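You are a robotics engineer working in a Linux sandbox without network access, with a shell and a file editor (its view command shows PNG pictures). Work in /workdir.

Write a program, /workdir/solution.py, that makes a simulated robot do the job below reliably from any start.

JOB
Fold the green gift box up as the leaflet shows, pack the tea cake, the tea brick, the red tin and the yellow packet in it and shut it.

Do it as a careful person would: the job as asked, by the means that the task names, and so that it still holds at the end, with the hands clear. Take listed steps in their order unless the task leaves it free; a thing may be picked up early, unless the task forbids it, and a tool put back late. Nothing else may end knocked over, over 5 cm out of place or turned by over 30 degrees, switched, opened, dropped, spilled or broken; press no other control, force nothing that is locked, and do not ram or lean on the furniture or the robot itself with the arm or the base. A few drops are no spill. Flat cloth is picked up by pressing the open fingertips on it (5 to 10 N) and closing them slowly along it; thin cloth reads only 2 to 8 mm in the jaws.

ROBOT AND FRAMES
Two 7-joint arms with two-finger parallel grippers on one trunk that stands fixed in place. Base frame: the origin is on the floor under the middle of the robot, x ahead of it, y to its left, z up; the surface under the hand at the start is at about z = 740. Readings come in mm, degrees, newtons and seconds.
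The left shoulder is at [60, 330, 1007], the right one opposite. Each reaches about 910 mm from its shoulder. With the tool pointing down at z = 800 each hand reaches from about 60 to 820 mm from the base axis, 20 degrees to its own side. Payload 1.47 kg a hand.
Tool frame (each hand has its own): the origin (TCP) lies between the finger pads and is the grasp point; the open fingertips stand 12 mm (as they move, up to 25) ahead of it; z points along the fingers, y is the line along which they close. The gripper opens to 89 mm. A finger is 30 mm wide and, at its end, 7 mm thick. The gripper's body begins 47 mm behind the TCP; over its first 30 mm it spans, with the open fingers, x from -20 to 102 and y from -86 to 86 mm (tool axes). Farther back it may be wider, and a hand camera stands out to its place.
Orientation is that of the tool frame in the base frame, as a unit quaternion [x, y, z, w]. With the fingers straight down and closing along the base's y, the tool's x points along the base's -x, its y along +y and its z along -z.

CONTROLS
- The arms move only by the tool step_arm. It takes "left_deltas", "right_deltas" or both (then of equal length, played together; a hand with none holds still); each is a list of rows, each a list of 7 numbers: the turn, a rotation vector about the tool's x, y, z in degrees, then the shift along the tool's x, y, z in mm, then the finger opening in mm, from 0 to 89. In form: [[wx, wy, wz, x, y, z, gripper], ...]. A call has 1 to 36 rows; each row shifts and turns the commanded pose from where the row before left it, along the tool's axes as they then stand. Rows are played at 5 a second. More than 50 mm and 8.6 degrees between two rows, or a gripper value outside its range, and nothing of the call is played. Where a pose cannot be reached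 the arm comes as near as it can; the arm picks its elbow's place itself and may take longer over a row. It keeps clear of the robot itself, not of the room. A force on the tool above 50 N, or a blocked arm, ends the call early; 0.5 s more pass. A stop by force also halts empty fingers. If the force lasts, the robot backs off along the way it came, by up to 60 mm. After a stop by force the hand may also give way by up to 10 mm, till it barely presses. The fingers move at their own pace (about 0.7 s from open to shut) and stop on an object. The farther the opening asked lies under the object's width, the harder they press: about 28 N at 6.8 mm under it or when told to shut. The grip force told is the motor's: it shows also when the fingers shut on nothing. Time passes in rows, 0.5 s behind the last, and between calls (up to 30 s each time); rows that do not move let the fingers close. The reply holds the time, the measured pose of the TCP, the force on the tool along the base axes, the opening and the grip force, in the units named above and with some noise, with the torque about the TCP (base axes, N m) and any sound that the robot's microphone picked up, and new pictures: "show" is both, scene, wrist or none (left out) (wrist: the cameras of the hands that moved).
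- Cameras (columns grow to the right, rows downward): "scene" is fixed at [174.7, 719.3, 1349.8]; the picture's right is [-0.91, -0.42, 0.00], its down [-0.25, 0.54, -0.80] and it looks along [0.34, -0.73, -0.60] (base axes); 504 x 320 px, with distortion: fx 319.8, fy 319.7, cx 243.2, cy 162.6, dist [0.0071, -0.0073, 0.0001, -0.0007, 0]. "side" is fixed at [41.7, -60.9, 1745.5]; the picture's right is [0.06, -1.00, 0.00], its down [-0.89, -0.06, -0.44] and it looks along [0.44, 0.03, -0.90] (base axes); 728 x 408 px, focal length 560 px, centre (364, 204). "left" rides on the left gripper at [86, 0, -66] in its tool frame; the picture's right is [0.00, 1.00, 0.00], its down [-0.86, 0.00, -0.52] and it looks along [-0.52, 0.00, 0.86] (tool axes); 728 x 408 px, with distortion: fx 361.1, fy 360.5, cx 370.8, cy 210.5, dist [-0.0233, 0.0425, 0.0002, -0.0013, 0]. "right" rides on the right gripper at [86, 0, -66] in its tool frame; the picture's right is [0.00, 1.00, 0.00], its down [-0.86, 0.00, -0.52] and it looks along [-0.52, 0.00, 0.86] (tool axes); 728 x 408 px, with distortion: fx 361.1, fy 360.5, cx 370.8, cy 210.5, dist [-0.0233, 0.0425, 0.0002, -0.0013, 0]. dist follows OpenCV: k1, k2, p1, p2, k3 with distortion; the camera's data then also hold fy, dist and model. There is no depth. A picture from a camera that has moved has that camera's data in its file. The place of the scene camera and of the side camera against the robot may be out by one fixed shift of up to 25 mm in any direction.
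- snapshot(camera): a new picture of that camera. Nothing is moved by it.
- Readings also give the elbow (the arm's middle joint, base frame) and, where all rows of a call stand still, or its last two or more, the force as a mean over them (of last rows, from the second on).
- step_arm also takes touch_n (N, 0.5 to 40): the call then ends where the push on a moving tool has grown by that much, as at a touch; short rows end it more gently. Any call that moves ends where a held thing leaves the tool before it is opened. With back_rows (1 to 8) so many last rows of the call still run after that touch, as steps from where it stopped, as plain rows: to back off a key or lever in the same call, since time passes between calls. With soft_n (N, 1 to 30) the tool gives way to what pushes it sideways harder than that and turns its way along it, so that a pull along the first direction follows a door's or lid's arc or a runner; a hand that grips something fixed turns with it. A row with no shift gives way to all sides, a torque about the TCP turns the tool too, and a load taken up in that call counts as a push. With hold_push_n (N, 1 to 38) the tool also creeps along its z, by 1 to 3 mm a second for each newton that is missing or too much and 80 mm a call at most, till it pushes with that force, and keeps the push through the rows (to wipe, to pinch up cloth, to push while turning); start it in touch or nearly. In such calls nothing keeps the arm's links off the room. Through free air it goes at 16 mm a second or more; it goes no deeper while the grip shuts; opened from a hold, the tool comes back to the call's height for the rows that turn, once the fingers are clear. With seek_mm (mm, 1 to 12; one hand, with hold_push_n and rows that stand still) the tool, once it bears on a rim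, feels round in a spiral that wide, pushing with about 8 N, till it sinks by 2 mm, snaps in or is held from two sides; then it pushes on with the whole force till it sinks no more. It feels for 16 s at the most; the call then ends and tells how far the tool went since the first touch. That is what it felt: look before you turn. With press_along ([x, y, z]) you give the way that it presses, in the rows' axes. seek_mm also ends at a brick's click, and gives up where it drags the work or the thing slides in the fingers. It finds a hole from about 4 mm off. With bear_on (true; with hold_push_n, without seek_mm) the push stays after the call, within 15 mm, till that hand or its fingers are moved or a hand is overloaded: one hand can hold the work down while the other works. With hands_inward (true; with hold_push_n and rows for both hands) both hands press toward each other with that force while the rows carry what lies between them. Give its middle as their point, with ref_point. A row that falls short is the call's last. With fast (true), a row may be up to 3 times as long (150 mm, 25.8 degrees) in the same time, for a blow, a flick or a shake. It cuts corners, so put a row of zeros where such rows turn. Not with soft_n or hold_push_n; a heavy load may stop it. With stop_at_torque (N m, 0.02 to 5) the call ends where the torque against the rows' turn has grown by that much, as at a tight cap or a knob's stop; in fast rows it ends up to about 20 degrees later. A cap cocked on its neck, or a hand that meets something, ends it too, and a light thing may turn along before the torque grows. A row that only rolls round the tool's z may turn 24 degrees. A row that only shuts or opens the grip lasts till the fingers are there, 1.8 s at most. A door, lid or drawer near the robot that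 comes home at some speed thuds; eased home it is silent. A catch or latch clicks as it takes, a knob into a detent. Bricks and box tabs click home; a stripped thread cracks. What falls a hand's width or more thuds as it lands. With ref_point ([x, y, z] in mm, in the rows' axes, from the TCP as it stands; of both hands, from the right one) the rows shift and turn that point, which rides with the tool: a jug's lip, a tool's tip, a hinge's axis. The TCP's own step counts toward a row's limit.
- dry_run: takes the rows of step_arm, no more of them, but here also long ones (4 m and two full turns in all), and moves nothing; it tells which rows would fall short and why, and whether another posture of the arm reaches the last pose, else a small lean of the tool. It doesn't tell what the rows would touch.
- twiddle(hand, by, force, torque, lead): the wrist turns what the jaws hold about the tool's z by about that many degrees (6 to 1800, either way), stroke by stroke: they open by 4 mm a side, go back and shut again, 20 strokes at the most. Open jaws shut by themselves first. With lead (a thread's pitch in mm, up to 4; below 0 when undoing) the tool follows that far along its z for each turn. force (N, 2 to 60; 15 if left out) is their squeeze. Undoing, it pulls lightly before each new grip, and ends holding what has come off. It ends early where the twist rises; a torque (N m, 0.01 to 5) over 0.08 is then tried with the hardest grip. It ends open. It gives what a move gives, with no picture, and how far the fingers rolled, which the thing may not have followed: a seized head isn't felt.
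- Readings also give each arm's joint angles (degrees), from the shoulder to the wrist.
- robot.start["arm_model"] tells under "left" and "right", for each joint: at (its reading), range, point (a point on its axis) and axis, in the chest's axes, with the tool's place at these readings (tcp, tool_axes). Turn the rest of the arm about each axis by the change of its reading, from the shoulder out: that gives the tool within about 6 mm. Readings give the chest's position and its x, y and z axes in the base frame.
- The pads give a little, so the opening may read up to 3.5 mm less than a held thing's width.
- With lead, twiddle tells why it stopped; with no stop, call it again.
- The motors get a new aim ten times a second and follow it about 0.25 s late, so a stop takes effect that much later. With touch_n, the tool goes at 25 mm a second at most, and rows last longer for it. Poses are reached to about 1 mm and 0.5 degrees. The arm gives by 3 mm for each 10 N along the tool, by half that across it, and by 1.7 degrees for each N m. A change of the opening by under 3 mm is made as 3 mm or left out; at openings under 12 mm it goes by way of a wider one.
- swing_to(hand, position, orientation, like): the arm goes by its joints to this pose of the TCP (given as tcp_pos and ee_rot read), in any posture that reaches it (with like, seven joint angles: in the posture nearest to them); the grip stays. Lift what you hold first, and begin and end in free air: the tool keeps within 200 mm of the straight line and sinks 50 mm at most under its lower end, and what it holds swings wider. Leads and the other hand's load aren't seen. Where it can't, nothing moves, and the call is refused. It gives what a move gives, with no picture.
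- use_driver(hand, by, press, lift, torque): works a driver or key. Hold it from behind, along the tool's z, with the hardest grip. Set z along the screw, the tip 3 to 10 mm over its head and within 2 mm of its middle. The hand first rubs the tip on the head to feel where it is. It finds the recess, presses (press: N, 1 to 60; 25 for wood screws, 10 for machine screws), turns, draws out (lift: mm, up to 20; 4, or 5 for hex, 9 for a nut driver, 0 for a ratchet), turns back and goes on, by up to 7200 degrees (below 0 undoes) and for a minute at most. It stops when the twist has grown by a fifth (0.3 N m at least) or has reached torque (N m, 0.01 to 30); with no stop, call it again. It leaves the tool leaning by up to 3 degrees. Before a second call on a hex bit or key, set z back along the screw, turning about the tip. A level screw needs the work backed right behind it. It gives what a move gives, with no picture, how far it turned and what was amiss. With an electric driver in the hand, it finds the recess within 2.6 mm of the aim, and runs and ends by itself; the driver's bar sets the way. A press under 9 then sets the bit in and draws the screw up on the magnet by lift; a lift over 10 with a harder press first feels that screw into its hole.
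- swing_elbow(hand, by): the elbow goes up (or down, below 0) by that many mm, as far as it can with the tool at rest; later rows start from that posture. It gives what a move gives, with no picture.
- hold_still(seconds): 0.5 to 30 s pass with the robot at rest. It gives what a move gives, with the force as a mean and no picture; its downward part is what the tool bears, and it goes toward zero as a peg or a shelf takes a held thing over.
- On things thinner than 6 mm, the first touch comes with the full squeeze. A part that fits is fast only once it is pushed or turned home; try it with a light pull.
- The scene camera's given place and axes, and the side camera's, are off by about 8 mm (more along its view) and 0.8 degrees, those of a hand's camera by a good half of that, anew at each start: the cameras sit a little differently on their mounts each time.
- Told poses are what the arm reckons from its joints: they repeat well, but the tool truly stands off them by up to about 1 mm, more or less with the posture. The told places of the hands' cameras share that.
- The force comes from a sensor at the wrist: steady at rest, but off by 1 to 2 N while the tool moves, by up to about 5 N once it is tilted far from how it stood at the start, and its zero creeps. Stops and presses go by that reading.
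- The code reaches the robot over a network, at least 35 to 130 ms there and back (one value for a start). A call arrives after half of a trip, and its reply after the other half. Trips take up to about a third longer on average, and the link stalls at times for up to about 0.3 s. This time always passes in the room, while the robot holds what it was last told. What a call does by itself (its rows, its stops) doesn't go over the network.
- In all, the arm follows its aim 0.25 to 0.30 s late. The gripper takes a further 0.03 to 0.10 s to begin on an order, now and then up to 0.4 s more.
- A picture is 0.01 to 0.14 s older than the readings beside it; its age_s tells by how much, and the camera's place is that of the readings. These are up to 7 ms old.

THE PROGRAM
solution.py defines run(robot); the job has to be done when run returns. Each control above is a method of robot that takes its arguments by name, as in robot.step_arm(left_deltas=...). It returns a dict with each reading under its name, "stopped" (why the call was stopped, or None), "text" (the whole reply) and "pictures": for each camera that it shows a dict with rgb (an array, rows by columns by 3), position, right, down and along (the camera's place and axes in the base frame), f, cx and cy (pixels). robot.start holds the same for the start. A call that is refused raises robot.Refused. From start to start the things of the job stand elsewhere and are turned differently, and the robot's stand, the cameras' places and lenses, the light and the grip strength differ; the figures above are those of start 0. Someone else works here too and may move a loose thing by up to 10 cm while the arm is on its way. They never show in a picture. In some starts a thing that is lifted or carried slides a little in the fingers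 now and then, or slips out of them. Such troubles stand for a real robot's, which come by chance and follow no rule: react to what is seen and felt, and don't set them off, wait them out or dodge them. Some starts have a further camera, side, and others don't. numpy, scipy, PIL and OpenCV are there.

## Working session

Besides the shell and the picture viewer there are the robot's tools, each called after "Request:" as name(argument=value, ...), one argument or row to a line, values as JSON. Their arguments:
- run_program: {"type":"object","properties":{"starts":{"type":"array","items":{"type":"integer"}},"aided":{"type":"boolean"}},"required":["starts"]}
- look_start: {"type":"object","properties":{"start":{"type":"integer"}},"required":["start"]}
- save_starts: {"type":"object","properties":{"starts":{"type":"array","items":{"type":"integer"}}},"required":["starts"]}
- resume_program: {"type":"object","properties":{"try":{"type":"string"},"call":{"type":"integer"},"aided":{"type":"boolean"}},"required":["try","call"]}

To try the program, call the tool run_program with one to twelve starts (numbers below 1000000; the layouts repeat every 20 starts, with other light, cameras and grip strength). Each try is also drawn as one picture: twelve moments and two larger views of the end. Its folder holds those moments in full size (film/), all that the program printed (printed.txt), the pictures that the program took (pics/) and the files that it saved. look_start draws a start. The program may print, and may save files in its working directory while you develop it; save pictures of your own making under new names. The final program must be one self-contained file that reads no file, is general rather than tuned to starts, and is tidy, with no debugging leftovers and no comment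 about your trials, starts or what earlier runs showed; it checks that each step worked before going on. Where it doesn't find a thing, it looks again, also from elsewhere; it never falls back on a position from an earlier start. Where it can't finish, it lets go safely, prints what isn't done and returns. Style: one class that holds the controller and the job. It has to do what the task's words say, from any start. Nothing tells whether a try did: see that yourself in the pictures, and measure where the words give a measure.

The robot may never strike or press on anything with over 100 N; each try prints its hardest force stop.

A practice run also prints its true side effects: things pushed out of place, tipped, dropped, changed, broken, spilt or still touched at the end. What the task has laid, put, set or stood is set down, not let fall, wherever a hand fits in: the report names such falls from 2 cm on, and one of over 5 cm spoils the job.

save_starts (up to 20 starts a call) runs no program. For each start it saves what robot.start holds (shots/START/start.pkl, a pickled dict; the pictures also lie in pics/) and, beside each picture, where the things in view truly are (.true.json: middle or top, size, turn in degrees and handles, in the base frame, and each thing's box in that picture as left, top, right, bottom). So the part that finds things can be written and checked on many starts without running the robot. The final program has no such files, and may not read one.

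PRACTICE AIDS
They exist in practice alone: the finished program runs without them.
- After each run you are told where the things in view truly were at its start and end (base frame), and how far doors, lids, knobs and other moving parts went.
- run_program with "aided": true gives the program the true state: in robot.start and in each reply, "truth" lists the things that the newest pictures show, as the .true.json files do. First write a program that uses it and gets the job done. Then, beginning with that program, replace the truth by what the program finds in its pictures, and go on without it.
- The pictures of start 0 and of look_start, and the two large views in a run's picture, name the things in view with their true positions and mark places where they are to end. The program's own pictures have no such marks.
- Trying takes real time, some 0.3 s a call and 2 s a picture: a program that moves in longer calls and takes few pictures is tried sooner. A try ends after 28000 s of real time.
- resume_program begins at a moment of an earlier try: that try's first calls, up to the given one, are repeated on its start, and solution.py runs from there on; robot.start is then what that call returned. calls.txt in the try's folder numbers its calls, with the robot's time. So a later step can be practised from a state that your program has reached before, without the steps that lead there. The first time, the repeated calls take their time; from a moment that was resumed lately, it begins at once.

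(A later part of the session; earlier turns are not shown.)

```bash
cd /workdir; cat src/00_head.py src/05_dev.py src/10_const.py src/12_model.py
```

```text
"""Folds the green gift box, packs the four teas in it and shuts it.

Box frame: origin on the table under the middle of the box's floor, y toward the lid, z up.
Lengths are in mm, angles in degrees, forces in N.
"""
import re
from collections import namedtuple
from contextlib import suppress
from functools import partial
from itertools import product

import cv2
import numpy as np
from scipy.spatial.distance import cdist
from scipy.spatial.transform import Rotation

X, Y, Z = np.eye(3)
HANDS = ("left", "right")
OTHER = {"left": "right", "right": "left"}

# A way point: the place of the fingertips' middle, the tool's axes and the opening.
Pose = namedtuple("Pose", "tip axes gap")
# How an arm can work through way points: the first of them, their widest opening and the joint angles above and at them.
Plan = namedtuple("Plan", "merit hand flipped start gap trail")
# A panel on a level crease: a point on the crease, the way it points while flat, its length and how far to bend it.
Flap = namedtuple("Flap", "name crease out length overfold")
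# A step of the job: what to do, how to tell that it is done and the groups of creases that it may leave at any angle.
Step = namedtuple("Step", "goal action done doubtful")


class Failure(Exception):
    """A step that could not be done."""


def sind(angle):
    return np.sin(np.radians(angle))


def cosd(angle):
    return np.cos(np.radians(angle))


def unit(vector):
    return np.asarray(vector, float) / np.linalg.norm(vector)


def turn(axis, angle):
    return Rotation.from_rotvec(unit(axis) * np.radians(angle)).as_matrix()


def wrap(angle, period=360):
    return (angle + period / 2) % period - period / 2


def aim(along, camera_side):
    """Tool axes with the fingers along one direction and the camera toward another."""
    z = unit(along)
    x = unit(camera_side - z * (camera_side @ z))
    return np.column_stack([x, np.cross(z, x), z])


def tip_lead(gap):
    """How far the fingertips stand ahead of the TCP at an opening."""
    return float(np.interp(gap, [0, 15, 30, 50, 70, 89], [24.1, 24.8, 24.6, 22.6, 18.6, 12.2]))
import pickle, time
ARM={'left': {'at': [39.02, -17.59, -15.07, 122.69, -4.7, 74.37, -154.1], 'range': [[-175.0, 175.0], [-116.0, 118.0], [-175.0, 175.0], [-3.0, 181.0], [-175.0, 175.0], [-95.0, 178.0], [-175.0, 175.0]], 'point': [[60.0, 330.0, 0.0], [60.0, 330.0, 0.0], [-8.8, 385.8, 279.3], [37.3, 365.9, 294.6], [355.6, 218.5, 276.8], [355.6, 218.5, 276.8], [424.0, 185.4, 179.8]], 'axis': [[0.0, 0.0, -1.0], [0.6296, 0.7769, 0.0], [0.2348, -0.1903, -0.9532], [0.4154, 0.9062, -0.0786], [-0.8664, 0.4205, 0.2692], [0.4367, 0.8996, 0.0003], [-0.0003, -0.0002, 1.0]], 'slides': [False, False, False, False, False, False, False], 'tcp': [424.0, 185.4, 30.0], 'tool_axes': [[-1.0, -0.0001, -0.0003], [-0.0001, 1.0, 0.0002], [0.0003, 0.0002, -1.0]]}, 'right':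 {'at': [85.84, -22.77, -51.11, 115.88, -17.88, 79.39, -139.61], 'range': [[-175.0, 175.0], [-116.0, 118.0], [-175.0, 175.0], [-3.0, 181.0], [-175.0, 175.0], [-95.0, 178.0], [-175.0, 175.0]], 'point': [[60.0, -330.0, 0.0], [60.0, -330.0, 0.0], [51.8, -443.1, 270.2], [94.7, -415.8, 282.9], [376.8, -206.9, 292.5], [376.8, -206.9, 292.5], [434.8, -157.6, 195.5]], 'axis': [[0.0, 0.0, 1.0], [-0.9974, 0.0726, 0.0], [-0.0281, -0.3861, 0.922], [-0.5741, 0.7614, 0.3013], [0.7486, 0.6371, -0.1838], [-0.6482, 0.7615, -0.0005], [0.0006, -0.0002, -1.0]], 'slides': [False, False, False, False, False, False, False], 'tcp': [434.8, -157.7, 45.7], 'tool_axes': [[-1.0, -0.0004, -0.0006], [-0.0004, 1.0, -0.0002], [0.0006, -0.0002, -1.0]]}}
np.set_printoptions(precision=1,suppress=True,linewidth=200)
def log(*a,**k): print(*a,**k)
DEEP=True; TEAS_LOG=False
SH={'front wall':'front','wall top':'top','inner wall':'inner','back wall':'back','lid':'lid','lid flap':'tuck','right lid wing':'right wing','left lid wing':'left wing',**{n:n for n in ('right front ear','left front ear','right back ear','left back ear','right side','left side')}}
def truth(job,o,setbox=False):
    a={}
    for t in o.get('truth',[]):
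        n=t['name'].replace('green gift box ','')
        if n in SH: a[SH[n]]=t['now']
        elif n=='green gift box':
            a['box']=(*t['centre'],t['yaw'],t['tilt'])
            if setbox: job.expect({'x':t['centre'][0],'y':t['centre'][1],'yaw':t['yaw']})
        elif 'centre' in t: job.__dict__.setdefault('tr',{})[n]=t
    job.__dict__.setdefault('ang',{}).update(a); return a
def see(job,msg='',cams=('side',),setbox=False,quiet=False):
    a={}
    for c in cams: a.update(truth(job,job.robot.snapshot(camera=c if c in job.robot.start.get('pictures',{}) else 'scene'),setbox))
    if not quiet: print('SEE',msg,' '.join(f'{k}={v}' for k,v in sorted(a.items()) if k=='box' or abs(v)>.9))
    return a

# Balls that cover a hand, its camera and its wrist: x, y, z in the tool frame and the radius.
HAND_BALLS = [(0, -22, -78, 35), (0, 22, -78, 35), (0, 0, -115, 44), (-40, 0, -105, 27), (95, 0, -82, 26),
              (62, 0, -118, 16), (0, 0, -155, 44), (0, 0, -195, 48), (0, 0, -245, 54)]
MOST_GIVE = 35.0  # An arm that stays much farther behind its aim counts as blocked.
LEAFLET_WIDTH, LEAFLET_HEIGHT, LEAFLET_LEAN = 420.0, 265.0, 28.0

CARD, WALL, LID = 3.0, 50.0, 153.0
# A crease springs back to about three fifths of the angle that it was bent to.
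# The wings and the tuck stay a little short of square, for their spring is what holds the lid shut.
SIDES = [Flap("right side", np.array([86.5, 0, 1.5]), X, 47.5, 153), Flap("left side", np.array([-86.5, 0, 1.5]), -X, 47.5, 153)]
WINGS = [Flap("right wing", np.array([82, 219, 1.5]), X, 39, 137), Flap("left wing", np.array([-82, 219, 1.5]), -X, 39, 137)]
TUCK = Flap("tuck", np.array([0, 281.5, 1.5]), Y, 40, 140)
FRONT = Flap("front", np.array([0, -81.6, 1.5]), -Y, 100, 90)
INNER = Flap("inner", np.array([0, -135, 2]), -Y, 46.5, 180)
EAR_OVERFOLD = {1: 152, -1: 145}
# The creases that stay fixed once the front wall's tabs are home.
LOCKED = {"front": 90, "top": 87, "inner": 93, "right side": 90, "left side": 90, "right front ear": 90, "left front ear": 90}
# How far each crease has to stay bent for the next steps to work.
LEAST_FOLD = {"right side": 86, "left side": 86, "right back ear": 85, "left back ear": 85, "right front ear": 78, "left front ear": 78,
              "front": 82, "right wing": 77, "left wing": 77, "tuck": 73, "back": 82}

def mirrored(half):
    """The outline of a panel that is symmetric in x, from its right half."""
    return half + [(-x, y) for x, y in half[::-1]]


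def both_sides(name, parent, outline):
    return {"right " + name: (parent.format("right"), outline),
            "left " + name: (parent.format("left"), [(-x, y) for x, y in outline[::-1]])}


# The flat blank: each panel's parent and outline. Its crease runs from the first corner to the last, the panel to the right.
PANELS = {"floor": (None, mirrored([(86.5, -81.6), (86.5, 81.6)])),
          "front": ("floor", mirrored([(-89, -81.6), (-89, -128.7)])),
          "top": ("front", mirrored([(-85, -128.7), (-84.5, -135.4)])),
          "inner": ("top", mirrored([(-84.5, -135.4), (-81.5, -181.5), (-66, -181.5), (-63, -184.5), (-33, -184.5), (-30, -181.5)])),
          "back": ("floor", mirrored([(87.3, 81.6), (87.3, 128.5)])),
          "lid": ("back", mirrored([(83, 128.5), (83, 281.5)])),
          "tuck": ("lid", mirrored([(78, 281.5), (66, 322)])),
          **both_sides("side", "floor", [(86.5, -78.2), (134.2, -78.2), (134.2, 78.2), (86.5, 78.2)]),
          **both_sides("front ear", "{} side", [(90.5, -78.2), (90.5, -138.8), (122.3, -138.8), (132.4, -119.5), (132.4, -78.2)]),
          **both_sides("back ear", "{} side", [(132.4, 78.2), (132.4, 112.5), (122.5, 132.8), (90.5, 132.8), (90.5, 78.2)]),
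          **both_sides("wing", "lid", [(82, 135.8), (91, 137.5), (105, 149.5), (113.5, 162), (121.5, 178.5), (121.5, 261.2), (82, 276.5)])}
WOOD = np.array([160, 115, 62])  # Pictures are balanced so that the table has this colour.

# A hand camera's picture, free of distortion: its colours, where they are not hidden, and the camera's lens, place and axes.
Sight = namedtuple("Sight", "hand rgb clear lens place axes")
# Where a pattern matches best (base frame), and how well on a scale up to 1.
Match = namedtuple("Match", "score spot heading")


def ramp(value, low, high):
    return np.clip((value - low) / (high - low), 0, 1)


def shares(rgb):
    return np.moveaxis(rgb / (rgb.sum(axis=-1, keepdims=True) + 10), -1, 0)


def greenness(rgb):
    red, green, _ = shares(rgb)
    return ramp(green - red, -0.095, 0.08)


def redness(rgb):
    red, green, blue = shares(rgb)
    return ramp(red - 2 * green + blue, 0, 0.08)


def yellowness(rgb):
    _, green, blue = shares(rgb)
    return ramp(green - blue, 0.18, 0.22) * (1 - greenness(rgb))


def whiteness(rgb):
    return ramp(shares(rgb)[2], 0.22, 0.25) * ramp(greenness(rgb), 0.9, 0.6) * (1 - redness(rgb)) * ramp(rgb[..., 1], 70, 100)


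def woodness(rgb):
    return ramp(np.abs(shares(rgb) - shares(WOOD)[:, None, None]).max(axis=0), 0.055, 0.035)


def ink(rgb):
    """Dark marks on a ground of the table's colour."""
    ground = cv2.morphologyEx(rgb, cv2.MORPH_CLOSE, np.ones((13, 13)))
    return ramp(1 - rgb[..., 0] / (ground[..., 0] + 1), 0.06, 0.35) * cv2.erode(woodness(ground), np.ones((5, 5)))


def spans(x, y, length, width, grown=0.0):
    return (np.abs(x) < length / 2 + grown) & (np.abs(y) < width / 2 + grown)


# Patterns tell, at places in a thing's own frame, where a colour should be and where it should not.

def blank_pattern(x, y):
    inside = spans(x, y + 3, 268, 272) | spans(x, y - 218, 242, 100) | spans(x, y - 50, 166, 466) | spans(x, y - 300, 144, 42)
    return inside, spans(x, y - 68, 268, 506, 25) & ~inside


def leaflet_pattern(x, y):
    """The white margin along the leaflet's foot; x points to its back."""
    inside = spans(x - 10, y, 20, LEAFLET_WIDTH)
    return inside, spans(x + 5, y, 50, LEAFLET_WIDTH + 120) & ~inside


def edge_pattern(x, y):
    """The table's front edge."""
    return spans(x - 12, y, 24, 1000), spans(x + 12, y, 24, 1000)


def rim(beyond):
    return np.abs(beyond + 3.5) < 3.5, np.abs(beyond - 3.5) < 3.5


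def round_rim(diameter):
    return lambda x, y: rim(np.hypot(x, y) - diameter / 2)


def square_rim(length, width):
    return lambda x, y: rim(np.maximum(np.abs(x) - length / 2, np.abs(y) - width / 2))


def brick_pattern(x, y):
    """The brick has the table's colour: what shows there are its emblem, its lettering and its shaded rim."""
    marks = (np.hypot(x / 8, (y - 4) / 4.5) < 1) | spans(x, y + 9.5, 36, 5) | (spans(x, y, 58, 42, 1.5) & ~spans(x, y, 58, 42))
    return marks, spans(x, y, 58, 42) & ~marks


# What shows of a thing: a pattern in a colour at some heights, the turn that leaves it the same, the least score to trust
# and whether it only shows against the green card.
Sign = namedtuple("Sign", "colour pattern heights period least on_card", defaults=[False])
# A tea: the width that goes between the fingers, the turn that leaves it the same (0: any), its place in the box and its signs.
Tea = namedtuple("Tea", "name width symmetry place signs")
TEAS = [Tea("tea cake", 56, 0, (-36, -31), [Sign(whiteness, round_rim(56), [15], 1, 0.55)]),
        Tea("tea brick", 42, 180, (38, -30), [Sign(woodness, square_rim(58, 42), [22], 180, 0.6, True),
                                               Sign(ink, brick_pattern, [19], 360, 0.22)]),
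        Tea("red tin", 53, 0, (-36, 37), [Sign(redness, round_rim(53), [CARD, 21], 1, 0.38)]),
        Tea("yellow packet", 50, 90, (37, 38.5), [Sign(yellowness, square_rim(50, 50), [CARD, 21], 90, 0.38)])]

OVERVIEWS = [(420, 270), (600, 380), (330, 440)]
PLACE_DOUBT = {"x": 100, "y": 100, "yaw": 20}
MOUNT_DOUBT = dict(enumerate([5, 5, 7, 0.5, 0.5, 0.5]))
```

```bash
cd /workdir; cat src/20_arm.py
```

```text
class GiftBoxJob:
    """The controller of both arms and the job."""

    def __init__(self, robot):
        self.robot = robot
        self.state = robot.start
        self.table = 740.0
        self.origin, self.yaw = np.zeros(2), 0.0
        self.folds = {name: 0.0 for name in PANELS if name != "floor"}
        self.locked, self.clicks, self.alarms = {}, 0, 0
        self.leaflet, self.table_edge = None, 0.0
        self.teas, self.set_down, self.sights = {}, {}, []
        self.tints, self.mounts = {}, {hand: np.zeros(6) for hand in HANDS}
        self.chain = {hand: self.read_chain(hand) for hand in HANDS}
        self.gap = {hand: float(np.clip(self.state[hand + "_gripper_width"], 0, 89)) for hand in HANDS}
        self.aimed = {hand: self.measured(hand) for hand in HANDS}
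        self.flipped = {hand: False for hand in HANDS}
        self.zero = {hand: np.zeros(3) for hand in HANDS}
        self.corners = np.zeros((1, 3))
        self.followed, self.failed = [], []

    # ---- readings and frames

    def measured(self, hand):
        return (np.array(self.state[hand + "_tcp_pos"], float),
                Rotation.from_quat(self.state[hand + "_ee_rot"]).as_matrix())

    def joints(self, hand):
        return np.array(self.state[hand + "_joint angles"], float)

    def width(self, hand):
        return self.state[hand + "_gripper_width"]

    def force(self, hand):
        """The force on the tool along the box's axes."""
        return turn(Z, -self.yaw) @ (np.array(self.state[hand + "_ft_force"]) - self.zero[hand])

    def to_base(self, points):
        return np.asarray(points, float) @ turn(Z, self.yaw).T + [*self.origin, self.table]

    def to_box(self, points):
        return (np.asarray(points, float) - [*self.origin, self.table]) @ turn(Z, self.yaw)

    def tcp_of(self, pose, flipped):
        axes = turn(Z, self.yaw) @ pose.axes * ([-1, -1, 1] if flipped else 1)
        return self.to_base(pose.tip) - axes[:, 2] * tip_lead(pose.gap), axes, pose.gap

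    def pose(self, hand, aimed=True):
        """The commanded or the measured pose of a hand in the box frame."""
        tcp, axes = self.aimed[hand] if aimed else self.measured(hand)
        tip = self.to_box(tcp + axes[:, 2] * tip_lead(self.gap[hand]))
        return Pose(tip, turn(Z, -self.yaw) @ axes * ([-1, -1, 1] if self.flipped[hand] else 1), self.gap[hand])

    # ---- arm model

    def read_chain(self, hand):
        model = self.state["arm_model"][hand] if "arm_model" in self.state else ARM[hand]
        chest, place = np.array(self.state["chest axes"]).T, np.array(self.state["chest position"])
        axes = np.array([unit(chest @ axis) for axis in model["axis"]])
        return {"at": np.array(model["at"]), "range": np.array(model["range"]), "axes": axes,
                "cross": np.array([np.cross(np.eye(3), axis) for axis in axes]),
                "points": np.array(model["point"]) @ chest.T + place,
                "tcp": chest @ model["tcp"] + place, "tool": chest @ np.array(model["tool_axes"]).T}

    def forward(self, hand, joints):
        """For rows of joint angles: the TCP, the tool's axes and each joint's point and axis."""
        chain, count = self.chain[hand], len(joints)
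        turned, shift = np.tile(np.eye(3), (count, 1, 1)), np.zeros((count, 3))
        angles = np.radians(joints - chain["at"])[:, :, None, None]
        steps = np.eye(3) + np.sin(angles) * chain["cross"] + (1 - np.cos(angles)) * (chain["cross"] @ chain["cross"])
        points, axes = np.empty((count, 7, 3)), np.empty((count, 7, 3))
        for i in range(7):
            points[:, i], axes[:, i] = turned @ chain["points"][i] + shift, turned @ chain["axes"][i]
            turned = turned @ steps[:, i]
            shift = points[:, i] - turned @ chain["points"][i]
        return turned @ chain["tcp"] + shift, turned @ chain["tool"], points, axes

    def solve(self, hand, joints, tcp, axes, rounds=3):
        """Moves rows of joint angles the shortest way to a pose, as the robot does; also gives what is left over."""
        for _ in range(rounds):
            at, tool, points, hinges = self.forward(hand, joints)
            error = np.hstack([(tcp - at) / 300, Rotation.from_matrix(axes @ tool.transpose(0, 2, 1)).as_rotvec()])
            jacobian = np.concatenate([np.cross(hinges, at[:, None] - points) / 300, hinges], axis=2)
            step = jacobian @ np.linalg.solve(jacobian.transpose(0, 2, 1) @ jacobian + 1e-4 * np.eye(6), error[..., None])
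            step = np.degrees(step[..., 0])
            joints = joints + step / np.maximum(1, np.abs(step).max(axis=1, keepdims=True) / 20)
        return joints, 300 * np.abs(error).max(axis=1)

    def follow(self, hand, joints, track):
        """The joint angles along a track (steps, candidates, 7) and each candidate's room to its limits in degrees."""
        trail, room = [joints], np.full(len(joints), 90.0)
        low, high = self.chain[hand]["range"].T
        for tcp, axes, _ in track:
            joints, miss = self.solve(hand, joints, tcp, axes)
            room = np.min([room, (joints - low).min(axis=1), (high - joints).min(axis=1), joints[:, 3] - 25,
                           45 - np.abs(joints - trail[-1]).max(axis=1), np.where(miss < 3, 90, -miss)], axis=0)
            trail.append(joints)
        return np.array(trail[1:]), room

    def give(self, hand, force, joints=None):
        """How far beyond a thing the hand has to aim to push it with this force (box frame)."""
        tcp, _, points, hinges = self.forward(hand, (self.joints(hand) if joints is None else joints)[None])
        levers = np.cross(hinges[0, :4], tcp[0] - points[0, :4]) @ turn(Z, self.yaw)
        return (0.21 * np.eye(3) + 1.08e-6 * levers.T @ levers) @ force

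    def spheres(self, hand, joints, gap):
        """Balls that cover the hand and the arm, for rows of joint angles: their middles and radii."""
        tcp, tool, points, _ = self.forward(hand, joints)
        balls = np.array(HAND_BALLS + [ball for side in (-1, 1) for ball in (
            (0, side * (gap / 2 + 3), 5, 17), (0, side * (gap / 2 + 8), -22, 18), (0, side * (40 + gap / 3), -46 - gap / 5, 17))])
        on_hand = tcp[:, None] + balls[:, :3] @ tool.transpose(0, 2, 1)
        share = np.linspace(0, 1, 7)[:, None]
        forearm = points[:, None, 5] + share * (points[:, None, 3] - points[:, None, 5])
        upper = points[:, None, 3] + share[1:6] * (points[:, None, 1] - points[:, None, 3])
        return np.concatenate([on_hand, forearm, upper], axis=1), np.r_[balls[:, 3], 56, 60, [66] * 10]

    def clearance(self, hand, joints, gap):
        """For rows of joint angles: the least distance to the leaflet, and of the hand's body to the table, the box and the teas."""
        middles, radii = self.spheres(hand, joints, gap)
        body, bulk = middles[:, radii > 20], radii[radii > 20] - 10
        things = np.vstack([self.to_base(self.corners), *([*seen.spot, self.table + 28] for seen in self.teas.values())])
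        return min((self.from_leaflet(middles) - radii).min(), (body[..., 2] - self.table - bulk).min(),
                   (np.linalg.norm(body[:, :8, None] - things, axis=3) - bulk[:8, None]).min())

    def apart(self, hand, joints, gap, other_joints=None, other_gap=None):
        """The least distance between the arms over rows of joint angles; the other arm stays put if none are given."""
        other = OTHER[hand]
        if other_joints is None:
            other_joints, other_gap = self.joints(other)[None], self.gap[other]
        (ours, radii), (theirs, their_radii) = self.spheres(hand, joints, gap), self.spheres(other, other_joints, other_gap)
        return (np.linalg.norm(ours[:, :, None] - theirs[:, None], axis=3) - radii[:, None] - their_radii).min()

    def from_leaflet(self, points):
        """Distance of points (base frame) from the leaflet and its stand."""
        if self.leaflet is None:
            return np.full(points.shape[:-1], 1e3)
        local = (points - [*self.leaflet.spot, self.table]) @ turn(Z, self.leaflet.heading)
        outside = np.stack([local[..., 2] * sind(LEAFLET_LEAN) - local[..., 0] * cosd(LEAFLET_LEAN),
                            np.abs(local[..., 1]) - LEAFLET_WIDTH / 2, local[..., 2] - LEAFLET_HEIGHT], axis=-1)
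        return np.linalg.norm(np.maximum(outside, 0), axis=-1) + np.minimum(outside.max(axis=-1), 0)

    # ---- motion

    @staticmethod
    def row_count(start, goal, step, swing):
        angle = np.degrees(Rotation.from_matrix(start[1].T @ goal[1]).magnitude())
        return int(max(np.linalg.norm(goal[0] - start[0]) / step, angle / swing)) + 1

    @staticmethod
    def between(start, goal, count):
        spin = Rotation.from_matrix(start[1].T @ goal[1]).as_rotvec()
        return [(start[0] + share * (goal[0] - start[0]), start[1] @ Rotation.from_rotvec(share * spin).as_matrix(), goal[2])
                for share in np.arange(1, count + 1) / count]

    def track(self, start, goals, step=45.0, swing=8.0):
        """Cuts straight moves between TCP poses into rows of at most so many mm and degrees."""
        return [row for a, b in zip([start, *goals], goals) for row in self.between(a, b, self.row_count(a, b, step, swing))]

    def present(self, hand):
        return (*self.aimed[hand], self.gap[hand])

    def play(self, tracks, carrying=False, **options):
        """Plays equally long tracks of TCP poses for one hand or both; tells whether they ran to their end."""
        first, slips = 0, 0
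        while first < max(map(len, tracks.values())):
            deltas = {}
            for hand, track in tracks.items():
                rows = deltas[hand + "_deltas"] = []
                for goal in track[first:first + 36]:
                    last = self.aimed[hand]
                    spin = Rotation.from_matrix(last[1].T @ goal[1]).as_rotvec(degrees=True)
                    shift = last[1].T @ (goal[0] - last[0])
                    spin, shift = spin / max(1, np.linalg.norm(spin) / 8.5), shift / max(1, np.linalg.norm(shift) / 49)
                    self.aimed[hand] = last[0] + last[1] @ shift, last[1] @ Rotation.from_rotvec(spin, degrees=True).as_matrix()
                    self.gap[hand] = float(np.clip(goal[2], 0, 89))
                    rows.append([*map(float, spin), *map(float, shift), self.gap[hand]])
            self.state = self.robot.step_arm(**deltas, **options)
            self.clicks += sum(line.count("click") for line in self.state["text"].splitlines() if line.startswith("heard"))
            stop = self.state["stopped"] or ""
            if not stop and "out of reach" not in self.state["text"]:
                first += 36
                continue
            pushes = {hand: [self.present(hand)] * 2 for hand in HANDS
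                      if hand not in tracks and np.linalg.norm(self.aimed[hand][0] - self.measured(hand)[0]) > 3}
            self.aimed.update({hand: self.measured(hand) for hand in (HANDS if stop else tracks)})
            if "touch_n" not in options and "left the tool" not in stop: log("CUT", [l[-110:] for l in self.state["text"].split("\n") if "out of reach" in l], self.state["stopped"]) #D
            if ("limit" in stop or "blocked" in stop) and not carrying:
                raise Failure("a hand met too much resistance")
            # Card that a finger merely lets go of counts as a lost thing too, which is no reason to stop.
            row = re.search(r"row (\d+)", stop)
            if carrying or "left the tool" not in stop or slips > 5:
                return False
            # A stop ends the other hand's push, too.
            if pushes:
                self.play(pushes, carrying=True)
            first, slips = first + (max(int(row[1]) - 1, 0) if row else len(rows) - 1), slips + 1
        return True

    def move_both(self, ways, step=45.0, swing=8.0, **options):
        """Moves hands together through their way points in the box frame; tells whether they got to the last."""
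        goals = {hand: [self.present(hand)] + [self.tcp_of(pose, self.flipped[hand]) for pose in way] for hand, way in ways.items()}
        counts = np.max([[self.row_count(a, b, step, swing) for a, b in zip(poses, poses[1:])] for poses in goals.values()], axis=0)
        return self.play({hand: [row for a, b, count in zip(poses, poses[1:], counts) for row in self.between(a, b, count)]
                          for hand, poses in goals.items()}, **options)

    def move(self, hand, way, **options):
        return self.move_both({hand: way}, **options)

    def shift(self, hand, by, gap=None, **options):
        now = self.pose(hand)
        return self.move(hand, [Pose(now.tip + by, now.axes, now.gap if gap is None else gap)], **options)

    def rest(self, hand, rows=2):
        self.move(hand, [self.pose(hand)] * rows)

    # ---- getting from place to place

    def headroom(self):
        """The height at which the TCP passes over everything but the leaflet."""
        return self.table + max(150, self.corners[:, 2].max() + 60)

    def raised(self, pose):
        return (np.array([*pose[0][:2], max(pose[0][2], self.headroom())]), *pose[1:])

    def postures(self, hand, tcp, axes):
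        """Joint angles that reach a pose, with the elbow from upright to well out."""
        reach = tcp - self.chain[hand]["points"][0]
        bearing = np.degrees(np.arctan2(reach[1], reach[0])) * (1 if hand == "right" else -1)
        seeds = np.array([[bearing + out, lift, -out, 120, wrist, 60, 0]
                          for out, lift, wrist in ((0, 5, 0), (65, -20, -20), (75, -50, -50))], float)
        _, tool, _, hinges = self.forward(hand, seeds)
        seeds[:, 6] = np.degrees(np.arctan2((np.cross(tool[:, :, 0], axes[:, 0]) * hinges[:, 6]).sum(axis=1), tool[:, :, 0] @ axes[:, 0]))
        joints, miss = self.solve(hand, seeds, tcp, axes, 20)
        joints[:, 6] = wrap(joints[:, 6])
        return joints[miss < 3]

    def plans(self, hand, way, flips=(False, True)):
        """The postures in which an arm can work through way points, best first; those that just failed count less."""
        found, gap = [], max(pose.gap for pose in way)
        for flipped in flips:
            goals = [self.tcp_of(pose, flipped) for pose in way]
            goals.insert(0, self.raised(goals[0]))
            seeds = self.postures(hand, *goals[0][:2])
            if len(seeds):
                trails, room = self.follow(hand, seeds, self.track(goals[0], goals))
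                marks = np.cumsum([self.row_count(a, b, 45, 8) for a, b in zip([goals[0], *goals], goals)]) - 1
                for i, joints in enumerate(seeds):
                    merit = min(room[i], self.clearance(hand, trails[:, i], gap), 25) - np.abs(joints - self.joints(hand)).max() / 80
                    failures = sum(plan.hand == hand and np.abs(plan.trail[1] - trails[marks[1], i]).max() < 6 for plan in self.failed)
                    found.append(Plan(max(merit - 4 * min(failures, 2), min(merit, 0)), hand, flipped, way[0], gap, trails[marks, i]))
        return sorted(found, key=lambda plan: -plan.merit)

    def best_plan(self, ways, hands=HANDS, flips=(False, True)):
        """The best plan for any of these hands and ways, and its way; each way comes with a handicap, the least first."""
        found = []
        for handicap, way in ways:
            if any(entry[0] > 24 - handicap for entry in found):
                break
            found += [(plan.merit - handicap, plan, way) for hand in hands for plan in self.plans(hand, way, flips)[:1]]
        merit, plan, way = max(found, key=lambda entry: entry[0], default=(0, None, None))
        if plan is None or plan.merit < -6:
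            raise Failure("no arm reaches the place for the next step")
        log("plan", plan.hand, "%.0f" % plan.merit, plan.flipped, round(plan.merit - merit)) if merit < 18 else 0 #D
        return plan, way

    def best_pair(self, choices, push=0 * Z):
        """The best plans for both hands to work together, and their ways.

        A choice holds ways for one hand, which then has to push so, and ways for the other, each under a label.
        Earlier ones are preferred.
        """
        found = []
        for (rank, (first_ways, second_ways)), hand in product(enumerate(choices), HANDS):
            if any(entry[0] > 22 - 3 * rank for entry in found):
                break
            firsts, seconds = ([(plan, index, label) for index, (label, way) in enumerate(ways) for plan in self.plans(arm, way)[:4]
                                if plan.merit > -10] for arm, ways in ((hand, first_ways), (OTHER[hand], second_ways)))
            for (first, i, first_label), (second, j, second_label) in product(firsts, seconds):
                trail = first.trail if len(first.trail) == len(second.trail) else first.trail[-1:]
                apart = self.apart(hand, trail, first.gap, second.trail, second.gap)
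                merit = min(first.merit, second.merit, apart - 5) + (first.merit + second.merit + min(apart, 80)) / 20
                strain = max(np.linalg.norm(self.give(hand, push, first.trail[-1])) - MOST_GIVE + 3, 0)
                found.append((merit - i - j - 3 * rank - strain, (first, second), (first_label, second_label), (round(apart), rank, i, j)))
        merit, plans, labels, info = max(found, key=lambda entry: entry[0], default=(-99, None, None, 0))
        log("pair %.0f" % merit, plans and (plans[0].hand, round(plans[0].merit), round(plans[1].merit), *info)) #D
        if merit < -12:
            raise Failure("the arms don't reach the places for the next step together")
        return plans, labels

    @staticmethod
    def resting(roll, outward=0):
        """Joint angles that hold a hand high up at its own side."""
        return np.array([-10 - outward, -20, 0, 130, 0, 70, roll], float)

    def room_along(self, hand, stops, gap):
        """The least distance to anything while an arm swings through these postures."""
        trail = np.vstack([np.linspace(a, b, 14) for a, b in zip([self.joints(hand), *stops], stops)])[2:-1]
        middles, radii = self.spheres(hand, trail, gap)
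        above = (middles[:, :, 2] - radii).min() - (self.headroom() - 85)
        return min(self.clearance(hand, trail, gap), self.apart(hand, trail, gap) - 10, above)

    def rise(self, hand):
        if self.aimed[hand][0][2] < self.headroom() - 5:
            self.play({hand: self.track(self.present(hand), [self.raised(self.present(hand))])})

    def routes(self, hand, goal):
        """Postures to swing through on the way to one, the route with most room first."""
        before, after = self.resting(self.joints(hand)[6]), self.resting(goal[6])
        higher = [self.solve(hand, joints[None], at[0] + 110 * Z, axes[0], 8)[0][0] for joints in (self.joints(hand), goal)
                  for at, axes, _, _ in [self.forward(hand, joints[None])]]
        routes = [[], higher[1:], higher, [before], [after], [before, after], [after, higher[1]], [higher[0], before, after, higher[1]]]
        return sorted(routes, key=lambda stops: 2 * len(stops) - min(self.room_along(hand, stops + [goal], self.gap[hand]), 25))

    def travel(self, plan, alone=True):
        """Goes over the top to where a plan begins; a hand that works alone sends the other out of its way."""
        hand, goal = plan.hand, plan.trail[0]
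        self.followed.append(plan)
        self.rise(hand)
        direct = np.vstack([np.linspace(self.joints(hand), goal, 10)[3:], plan.trail])
        if alone and self.apart(hand, direct, max(plan.gap, self.gap[hand])) < 30:
            self.park(OTHER[hand], plan)
        above = self.raised(self.tcp_of(plan.start, plan.flipped))
        for attempt in range(4):
            if all(self.swing(hand, stop) for stop in self.routes(hand, goal)[attempt]) and self.swing(hand, goal, above):
                break
        else:
            raise Failure(f"the {hand} arm finds no way to its place")
        self.flipped[hand] = plan.flipped
        if not self.move(hand, [plan.start] * 4):
            raise Failure(f"the {hand} hand was stopped on its way")
        log("arrived", hand, self.measured(hand)[0] - self.aimed[hand][0]) if np.linalg.norm(self.measured(hand)[0] - self.aimed[hand][0]) > 2.5 else 0 #D
        log("posture", hand, self.joints(hand) - plan.trail[1]) if np.abs(self.joints(hand) - plan.trail[1]).max() > 15 else 0 #D
        self.zero[hand], self.aimed[hand] = np.array(self.state[hand + "_ft_force"]), self.measured(hand)
        return hand

    def swing(self, hand, joints, target=None):
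        """Takes an arm by its joints to a posture, or to the nearest one with the TCP at a target; tells whether it got there."""
        tcp, axes = target[:2] if target else (part[0] for part in self.forward(hand, joints[None])[:2])
        if np.abs(joints - self.joints(hand)).max() < 3:
            return True
        try:
            self.state = self.robot.swing_to(hand=hand, position=tcp.tolist(), like=joints.tolist(),
                                             orientation=Rotation.from_matrix(axes).as_quat().tolist())
        except self.robot.Refused as refusal:
            log("swing refused", hand, str(refusal)[:150], self.joints(hand), joints) #D
            return False
        self.aimed[hand] = self.measured(hand)
        if self.state["stopped"] or np.linalg.norm(self.aimed[hand][0] - tcp) > 15: log("swing stopped", hand, self.state["text"][:300], self.joints(hand), joints) #D
        if self.state["stopped"]:
            self.aimed[OTHER[hand]] = self.measured(OTHER[hand])
            raise Failure(f"the {hand} arm was stopped on its way")
        return np.linalg.norm(self.aimed[hand][0] - tcp) < 15

    def park(self, hand, plan=None):
        """Takes a hand out of the way to its own side, farther out if the other hand's plan needs it."""
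        self.rise(hand)
        for outward in (0, 20, 40):
            joints = self.resting(self.joints(hand)[6], outward)
            if plan is None or self.apart(hand, joints[None], self.gap[hand], plan.trail, plan.gap) > 40:
                break
        self.swing(hand, joints)
```

```bash
cd /workdir; cat src/24_vision.py src/25_see.py
```

```text
    # ---- pictures

    def sight(self, hand):
        """Takes a picture with a hand's camera."""
        picture = self.robot.snapshot(camera=hand)["pictures"][hand]
        lens = np.array([[picture["f"], 0, picture["cx"]], [0, picture.get("fy", picture["f"]), picture["cy"]], [0, 0, 1]])
        rgb = cv2.undistort(np.ascontiguousarray(picture["rgb"]), lens, np.array(picture.get("dist", [0] * 5), float)).astype(np.float32)
        if hand not in self.tints:
            lit = rgb[rgb.sum(axis=2) > 120]
            by_warmth = lit[np.argsort(lit[:, 0] / (lit[:, 1] + 1))]
            self.tints[hand] = (WOOD / np.median(by_warmth[len(lit) * 5 // 10:len(lit) * 9 // 10], axis=0)).astype(np.float32)
        rgb *= self.tints[hand]
        sight = Sight(hand, rgb, None, lens, np.array(picture["position"], float),
                      np.column_stack([picture["right"], picture["down"], picture["along"]]))
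        hidden = (rgb.max(axis=2) < np.where(self.covered(sight, hand), 45, 4)) | self.covered(sight, OTHER[hand])
        return sight._replace(clear=cv2.erode(np.float32(~hidden), np.ones((7, 7)), borderValue=0))

    def covered(self, sight, hand):
        """The part of a picture that an arm may cover."""
        mask = np.zeros(sight.rgb.shape[:2], np.uint8)
        middles, radii = self.spheres(hand, self.joints(hand)[None], self.gap[hand])
        for point, radius in zip(self.in_camera(sight, middles[0]), radii):
            if point[2] > radius:
                cv2.circle(mask, np.round(self.pixels(sight, point)).astype(int).tolist(), int(1.3 * radius * sight.lens[0, 0] / point[2]), 1, -1)
        return mask > 0

    def in_camera(self, sight, points, mount=None):
        """Points of the base frame in a camera's frame; a mount is the camera's shift and turn from its told place."""
        mount = self.mounts[sight.hand] if mount is None else mount
        return ((points - sight.place) @ sight.axes - mount[:3]) @ Rotation.from_rotvec(mount[3:], degrees=True).as_matrix()

    @staticmethod
    def pixels(sight, points):
        return points[..., :2] / np.maximum(points[..., 2:], 1) * np.diag(sight.lens)[:2] + sight.lens[:2, 2]

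    def coloured(self, sights, colour, points):
        """How much of a colour the pictures show at a grid of points; nearer cameras count more."""
        amount, weight = 0, 1e-3
        for sight in sights:
            seen = self.in_camera(sight, points)
            where = self.pixels(sight, seen).astype(np.float32)
            worth = cv2.remap(sight.clear, where, None, cv2.INTER_LINEAR) * (400 / np.maximum(seen[..., 2], 100)) ** 4
            amount, weight = amount + worth * colour(cv2.remap(sight.rgb, where, None, cv2.INTER_LINEAR)), weight + worth
        return (amount / weight).astype(np.float32)

    def search(self, sights, colour, pattern, size, heights, headings, middle=(600, 0), extent=(450, 700), grain=2.0):
        """Looks within so far of a spot for a pattern of a size, whose colour shows at all these heights over the table."""
        xs, ys = (np.arange(at - far, at + far, grain) for at, far in zip(middle, extent))
        amount = np.min([self.coloured(sights, colour, np.stack(np.broadcast_arrays(xs[:, None], ys, self.table + height), axis=-1))
                         for height in heights], axis=0)
        best = Match(-1, None, 0)
        across = grain * np.arange(-int(size / grain), int(size / grain) + 1)
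        for heading in headings:
            inside, outside = pattern(across[:, None] * cosd(heading) + across * sind(heading), across * cosd(heading) - across[:, None] * sind(heading))
            scores = cv2.filter2D(amount, -1, (inside / inside.sum() - outside / outside.sum()).astype(np.float32), borderType=cv2.BORDER_CONSTANT)
            i, j = np.unravel_index(scores.argmax(), scores.shape)
            if scores[i, j] > best.score:
                best = Match(float(scores[i, j]), np.array([xs[i], ys[j]]), float(heading))
        return best

    @staticmethod
    def faces(folds):
        """Each panel's corners on its inner and its outer face (box frame) with the creases at these angles, the lowest first."""
        frames, faces = {"floor": (np.eye(3), np.zeros(3))}, {}
        for name, (parent, outline) in PANELS.items():
            corners = np.c_[outline, np.full(len(outline), CARD / 2)]
            if parent:
                (axes, shift), bent = frames[parent], turn(corners[0] - corners[-1], folds[name])
                frames[name] = axes @ bent, shift + axes @ (corners[0] - bent @ corners[0])
            axes, shift = frames[name]
            faces[name] = corners @ axes.T + shift + np.array([1, -1])[:, None, None] * CARD / 2 * axes[:, 2]
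        return dict(sorted(faces.items(), key=lambda item: item[1][..., 2].mean()))

    def placed(self, points, values):
        """Points of the box in the base frame, with the box where the values have it."""
        return points @ turn(Z, values["yaw"]).T + [values["x"], values["y"], self.table]

    def drawn(self, sight, shrink, values):
        """How green each pixel of a shrunk picture would be; the card's cut edges are not green."""
        faces = self.faces(values)
        mount = np.array([values.get(i, known) for i, known in enumerate(self.mounts[sight.hand])])
        points = self.in_camera(sight, self.placed(np.vstack([pair.reshape(-1, 3) for pair in faces.values()]), values), mount)
        pixels = np.round(16 * np.clip((self.pixels(sight, points) + 0.5) * 3 / shrink - 0.5, -1e5, 1e5)).astype(np.int32)
        size = np.array(sight.clear.shape) // shrink
        image, first = np.zeros(3 * size, np.uint8), 0
        for name, pair in faces.items():
            inner, outer = slice(first, first + len(pair[0])), slice(first + len(pair[0]), first + 2 * len(pair[0]))
            first = outer.stop
            near, far = (inner, outer) if (points[outer][0] - points[inner][0]) @ points[inner][0] > 0 else (outer, inner)
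            if pair[..., 2].max() > 2 * CARD:
                cv2.fillPoly(image, [pixels[far]], 255 * (name in ("front", "top", "inner", "back", "lid")), shift=4)
            cv2.fillPoly(image, [pixels[near]], 255, shift=4)
        return cv2.resize(image, size[::-1].tolist(), interpolation=cv2.INTER_AREA).astype(np.float32) / 255

    def without_teas(self, sight, values):
        """Where a picture is clear and shows neither a tea nor, once packing has begun, the inside of the box."""
        clear, cube = sight.clear.copy(), np.array(list(product((-1, 1), (-1, 1), (0, 1))))
        blocks = [cube * [30, 30, 24] + [*seen.spot, self.table] for seen in self.teas.values()]
        if self.set_down:
            blocks.append(self.placed(cube * [72, 68, 24], values))
        for points in (self.in_camera(sight, block) for block in blocks):
            if points[:, 2].min() > 30:
                cv2.fillConvexPoly(clear, cv2.convexHull(np.round(self.pixels(sight, points)).astype(np.int32)), 0)
        return clear

    @staticmethod
    def shrunk(image, shrink):
        rows, columns = np.array(image.shape) // shrink
        return cv2.resize(image[:rows * shrink, :columns * shrink], (int(columns), int(rows)), interpolation=cv2.INTER_AREA)

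    def comparer(self, sights, shrink, about):
        """A function that tells, pixel by pixel, how the box as some values describe it differs from the shrunk pictures."""
        seen = [(self.shrunk(greenness(sight.rgb) * clear, shrink), self.shrunk(clear, shrink))
                for sight in sights for clear in [self.without_teas(sight, about)]]
        return lambda values: np.concatenate([cv2.GaussianBlur(self.drawn(sight, shrink, values) * clear - green, (0, 0), 1).ravel()
                                              for sight, (green, clear) in zip(sights, seen)])

    def belief(self):
        return {"x": self.origin[0], "y": self.origin[1], "yaw": self.yaw, **self.folds}

    def believe(self, values):
        self.origin, self.yaw = np.array([values["x"], values["y"]]), values["yaw"]
        self.folds = {name: values[name] for name in self.folds}
        self.corners = np.vstack([np.linspace(inner, np.roll(inner, 1, axis=0), 4, endpoint=False).reshape(-1, 3)
                                  for inner, _ in self.faces(self.folds).values()])

    def expect(self, folds):
        self.believe({**self.belief(), **folds})

    def fitted(self, sights, values, doubts, shrinks):
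        """Adjusts the values that are in doubt (by so much each) till the box looks as in the pictures."""
        names, doubt = list(doubts), np.array(list(doubts.values()), float)
        nudge = np.array([{"x": 0.6, "y": 0.6, "yaw": 0.2, 0: 0.6, 1: 0.6, 2: 1, 3: 0.1, 4: 0.1, 5: 0.15}.get(name, 1.2) for name in names])
        first = numbers = np.array([values[name] for name in names], float)
        for shrink in shrinks:
            compare = self.comparer(sights, shrink, {**values, **dict(zip(names, numbers))})

            def misses(numbers):
                return compare({**values, **dict(zip(names, numbers))})

            for _ in range(3 if shrink < 8 else 8):
                slopes = np.array([(misses(numbers + step) - misses(numbers - step)) / (2 * step.sum()) for step in np.diag(nudge * shrink)])
                change = np.linalg.solve(slopes @ slopes.T * shrink + np.diag(doubt ** -2),
                                         slopes @ misses(numbers) * shrink + (numbers - first) / doubt ** 2)
                numbers = numbers - change
                if np.abs(change / nudge).max() < 0.4 * shrink:
                    break
        return {**values, **dict(zip(names, numbers))}

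    def likeliest(self, sights, values, grid, shrink):
        """Tries every combination of some values on a grid, and keeps the one that looks most as in the pictures."""
        compare = self.comparer(sights, shrink, values)
        return min(({**values, **dict(zip(grid, numbers))} for numbers in product(*grid.values())), key=lambda tried:
                   shrink * (compare(tried) ** 2).sum() + sum(abs(tried[name] - values[name]) for name in grid) / 20)

    def misfit(self, sights, values):
        """The share of the box's picture, with the green that adjoins it and a margin, that is not as the values have it."""
        near = []
        for sight in sights:
            drawn = self.drawn(sight, 2, values) > 0.5
            _, patches = cv2.connectedComponents((drawn | (self.shrunk(greenness(sight.rgb) * sight.clear, 2) > 0.8)).astype(np.uint8))
            near.append(cv2.dilate(np.isin(patches, patches[drawn]).astype(np.float32), np.ones((9, 9))).ravel())
        return (self.comparer(sights, 2, values)(values) ** 2 * np.concatenate(near)).sum() / (np.sum(near) + 1)

    # ---- looking

    def view(self, hand, target, roll=0.0, sideways=25.0, distance=350.0, alone=True):
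        """Brings a hand's camera over a spot on the table (base frame); the hand is rolled and leans to its own side."""
        side, ways = 1 if hand == "left" else -1, []
        for handicap, forward in zip(range(0, 10, 2), (-8, 0, 10, 20, 30)):
            axes = turn(Z, -self.yaw) @ turn(X, -side * sideways) @ turn(Y, -forward) @ aim(-Z, turn(Z, side * roll) @ -X)
            ways.append((handicap, [Pose(self.to_box([*target, self.table]) + axes @ [0.23 * distance, 0, -distance], axes, 89)]))
        self.travel(self.best_plan(ways, [hand], [False])[0], alone)

    def overview(self, x, y):
        """Pictures from high over the table, so far ahead and so far to either side."""
        for hand, side in zip(HANDS, (1, -1)):
            self.view(hand, (x, side * y), 0, 0, 400, hand == HANDS[0])
        return [self.sight(hand) for hand in HANDS]

    def box_middle(self):
        return self.to_base((self.corners.min(axis=0) + self.corners.max(axis=0)) / 2)[:2]

    def box_sights(self, roll=0.0):
        for hand in HANDS:
            self.view(hand, self.box_middle(), roll, alone=hand == HANDS[0])
        return [self.sight(hand) for hand in HANDS]

    def note_leaflet(self, sights):
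        seen = self.search(sights, whiteness, leaflet_pattern, 290, [CARD], range(-40, 41, 2), (750, 0), (400, 600), 4)
        if seen.score > (0.7 if self.leaflet else 0.4):
            self.leaflet = seen

    def note_teas(self, sights):
        """Follows the teas outside the box that someone has moved."""
        for tea in TEAS:
            if tea.name in self.teas and not self.set_down.get(tea.name):
                seen = self.spotted(tea, sights, self.teas[tea.name].spot, (140, 140))
                if seen and np.linalg.norm(seen.spot - self.teas[tea.name].spot) > 25:
                    self.teas[tea.name] = seen

    def survey(self):
        """Finds the blank, the leaflet, the table's edge and height and the teas, and learns how the cameras sit."""
        for x, y in OVERVIEWS:
            sights = self.overview(x, y)
            blank = self.search(sights, greenness, blank_pattern, 380, [CARD], range(0, 360, 5), grain=5)
            if blank.score < 0.5:
                continue
            self.expect({"x": blank.spot[0], "y": blank.spot[1], "yaw": blank.heading})
            for hand, roll in product(HANDS, (-70, 70)):
                self.view(hand, self.box_middle(), roll, 10)
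                sights.append(self.sight(hand))
            self.note_leaflet(sights)
            self.feel_table()
            if self.calibrate(sights):
                self.note_leaflet(sights)
                self.table_edge = self.search(sights, woodness, edge_pattern, 510, [0], [0], (300, 0), (250, 500), 4).spot[0]
                self.teas = {tea.name: seen for tea in TEAS for seen in [self.spotted(tea, sights)] if seen}
                log("survey", self.table, self.table_edge, self.leaflet, self.mounts) #D
                return self.look()
        raise Failure("the flat gift box was not found")

    def feel_table(self):
        """Learns the table's height from a touch on the box's floor."""
        plan, (over, down) = self.best_plan([(lean / 3, [self.pressing(CARD * Z, turn(Z, -self.yaw) @ -X, lean, lift) for lift in (30, 0)])
                                             for lean in (0, 12, 24)])
        hand = self.travel(plan)
        if self.move(hand, [down._replace(tip=down.tip - 25 * Z)], step=3, touch_n=4):
            raise Failure("the table was not felt")
        self.table += self.pose(hand, aimed=False).tip[2] - down.tip[2]
        self.let_go(hand)

    def calibrate(self, sights):
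        """Learns each camera's mount from its pictures of the flat blank; tells whether they all agree."""
        turned = self.to_base([0, 136, 0])
        for start in (self.belief(), {**self.belief(), "x": turned[0], "y": turned[1], "yaw": self.yaw + 180}):
            misfits = []
            for hand in HANDS:
                own = [sight for sight in sights if sight.hand == hand]
                start = self.fitted(own, {**start, **dict.fromkeys(MOUNT_DOUBT, 0)}, {**PLACE_DOUBT, **MOUNT_DOUBT}, (8, 4, 2, 1))
                self.mounts[hand] = np.array([start[i] for i in MOUNT_DOUBT])
                misfits.append(self.misfit(own, start))
            log("calibrate %.4f %.4f" % tuple(misfits)) #D
            if max(misfits) < 0.01:
                self.believe(start)
                return True
        return False

    @staticmethod
    def any_angles(creases):
        return dict.fromkeys(creases, range(-45 if creases[0].endswith("ear") else 0, 121, 5 * len(creases)))

    def measure(self, sights, values, doubtful):
        """Fits the box to the pictures; each group of doubtful creases may be bent by any amount."""
        values = self.fitted(sights, values, PLACE_DOUBT, (8, 4))
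        for _ in range(2):
            for group in doubtful:
                values = self.likeliest(sights, values, self.any_angles(group), 2 if len(group) == 1 else 4)
            values = self.fitted(sights, values, {**PLACE_DOUBT, **{name: 10 for group in doubtful for name in group}}, (4, 2))
        return self.fitted(sights, values, {**PLACE_DOUBT, **{name: 3 for name in self.folds if values[name] and name not in self.locked}}, (1,))

    def recognised(self, sights, doubtful):
        """The values that fit the pictures best; the search widens till the box looks as in them."""
        before, found = self.belief(), []
        shapes = [self.any_angles(group) for group in doubtful]
        around = {name: before[name] + np.arange(-3, 4) * step for name, step in (("x", 35), ("y", 35), ("yaw", 12))}
        for grids, unsure in (([], []), (shapes, []), ([around], []), ([*shapes, around], [[name] for name in self.folds])):
            values = before
            for grid in grids:
                values = self.likeliest(sights, values, grid, 8)
            found.append(self.measure(sights, values, doubtful + unsure))
            if self.misfit(sights, found[-1]) < 0.015:
                break
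        log("searches", len(found)) if len(found) > 1 else 0 #D
        return min(found, key=lambda values: self.misfit(sights, values))

    def look(self, *doubtful):
        """Measures where the box stands, how far its creases are bent and where the teas in sight are."""
        for roll in (0, 50, -40):
            with suppress(Failure):
                sights = self.box_sights(roll)
                values = self.recognised(sights, [group for group in doubtful if group[0] not in self.locked])
                self.compare_truth("look", sights, values) #D
                if self.misfit(sights, values) < 0.05:
                    self.believe(values)
                    self.note_leaflet(sights)
                    self.note_teas(sights)
                    self.sights = sights
                    self.dump() #D
                    return
        raise Failure("the box can't be made out")

    def confirm(self, hand):
        """Makes sure, from where a hand hovers, that the box still stands about where it was seen, and follows a small shift.

        One close picture can mislead, so each alarm, which leads to a proper look, widens what passes for the same step.
        """
        sights = [self.sight(hand)]
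        values = self.fitted(sights, self.belief(), {"x": 3, "y": 3, "yaw": 1}, (8, 4, 2))
        self.compare_truth("hover", sights, values) #D
        near = np.array([*self.pose(hand).tip[:2], 0])
        shift, misfit = np.linalg.norm(self.placed(near, values) - self.to_base(near)), self.misfit(sights, values)
        if max(shift / 14, misfit / 0.08) > 1 + self.alarms:
            self.alarms += 1
            raise Failure("the box seems to have moved")
        if shift > 4 and misfit < 0.012:
            self.believe(values)

    def on_card(self, spot):
        x, y, _ = self.to_box([*spot, 0])
        return abs(x) < 72 and -75 < y < 275

    def spotted(self, tea, sights, middle=(540, 0), extent=(360, 700), grain=2.0):
        """Where the pictures show a tea, on the table or on the card; None if they don't."""
        near = max(middle[0] - extent[0], self.table_edge - 10)
        middle, extent = ((near + middle[0] + extent[0]) / 2, middle[1]), ((middle[0] + extent[0] - near) / 2, extent[1])
        for colour, pattern, heights, period, least, needs_card in tea.signs:
            seen = self.search(sights, colour, pattern, 48, heights, np.arange(0, period, 4 * grain), middle, extent, grain)
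            if seen.score > least and seen.spot[0] > self.table_edge + 12 and (not needs_card or self.on_card(seen.spot)):
                self.compare_tea(tea, seen, least) #D
                return seen
        return None

    def find_tea(self, tea):
        """Looks all over the table for a tea."""
        for overview in (None, *OVERVIEWS):
            seen = self.spotted(tea, self.overview(*overview) if overview else self.box_sights())
            if seen:
                return seen
        raise Failure(f"the {tea.name} was not found")
```

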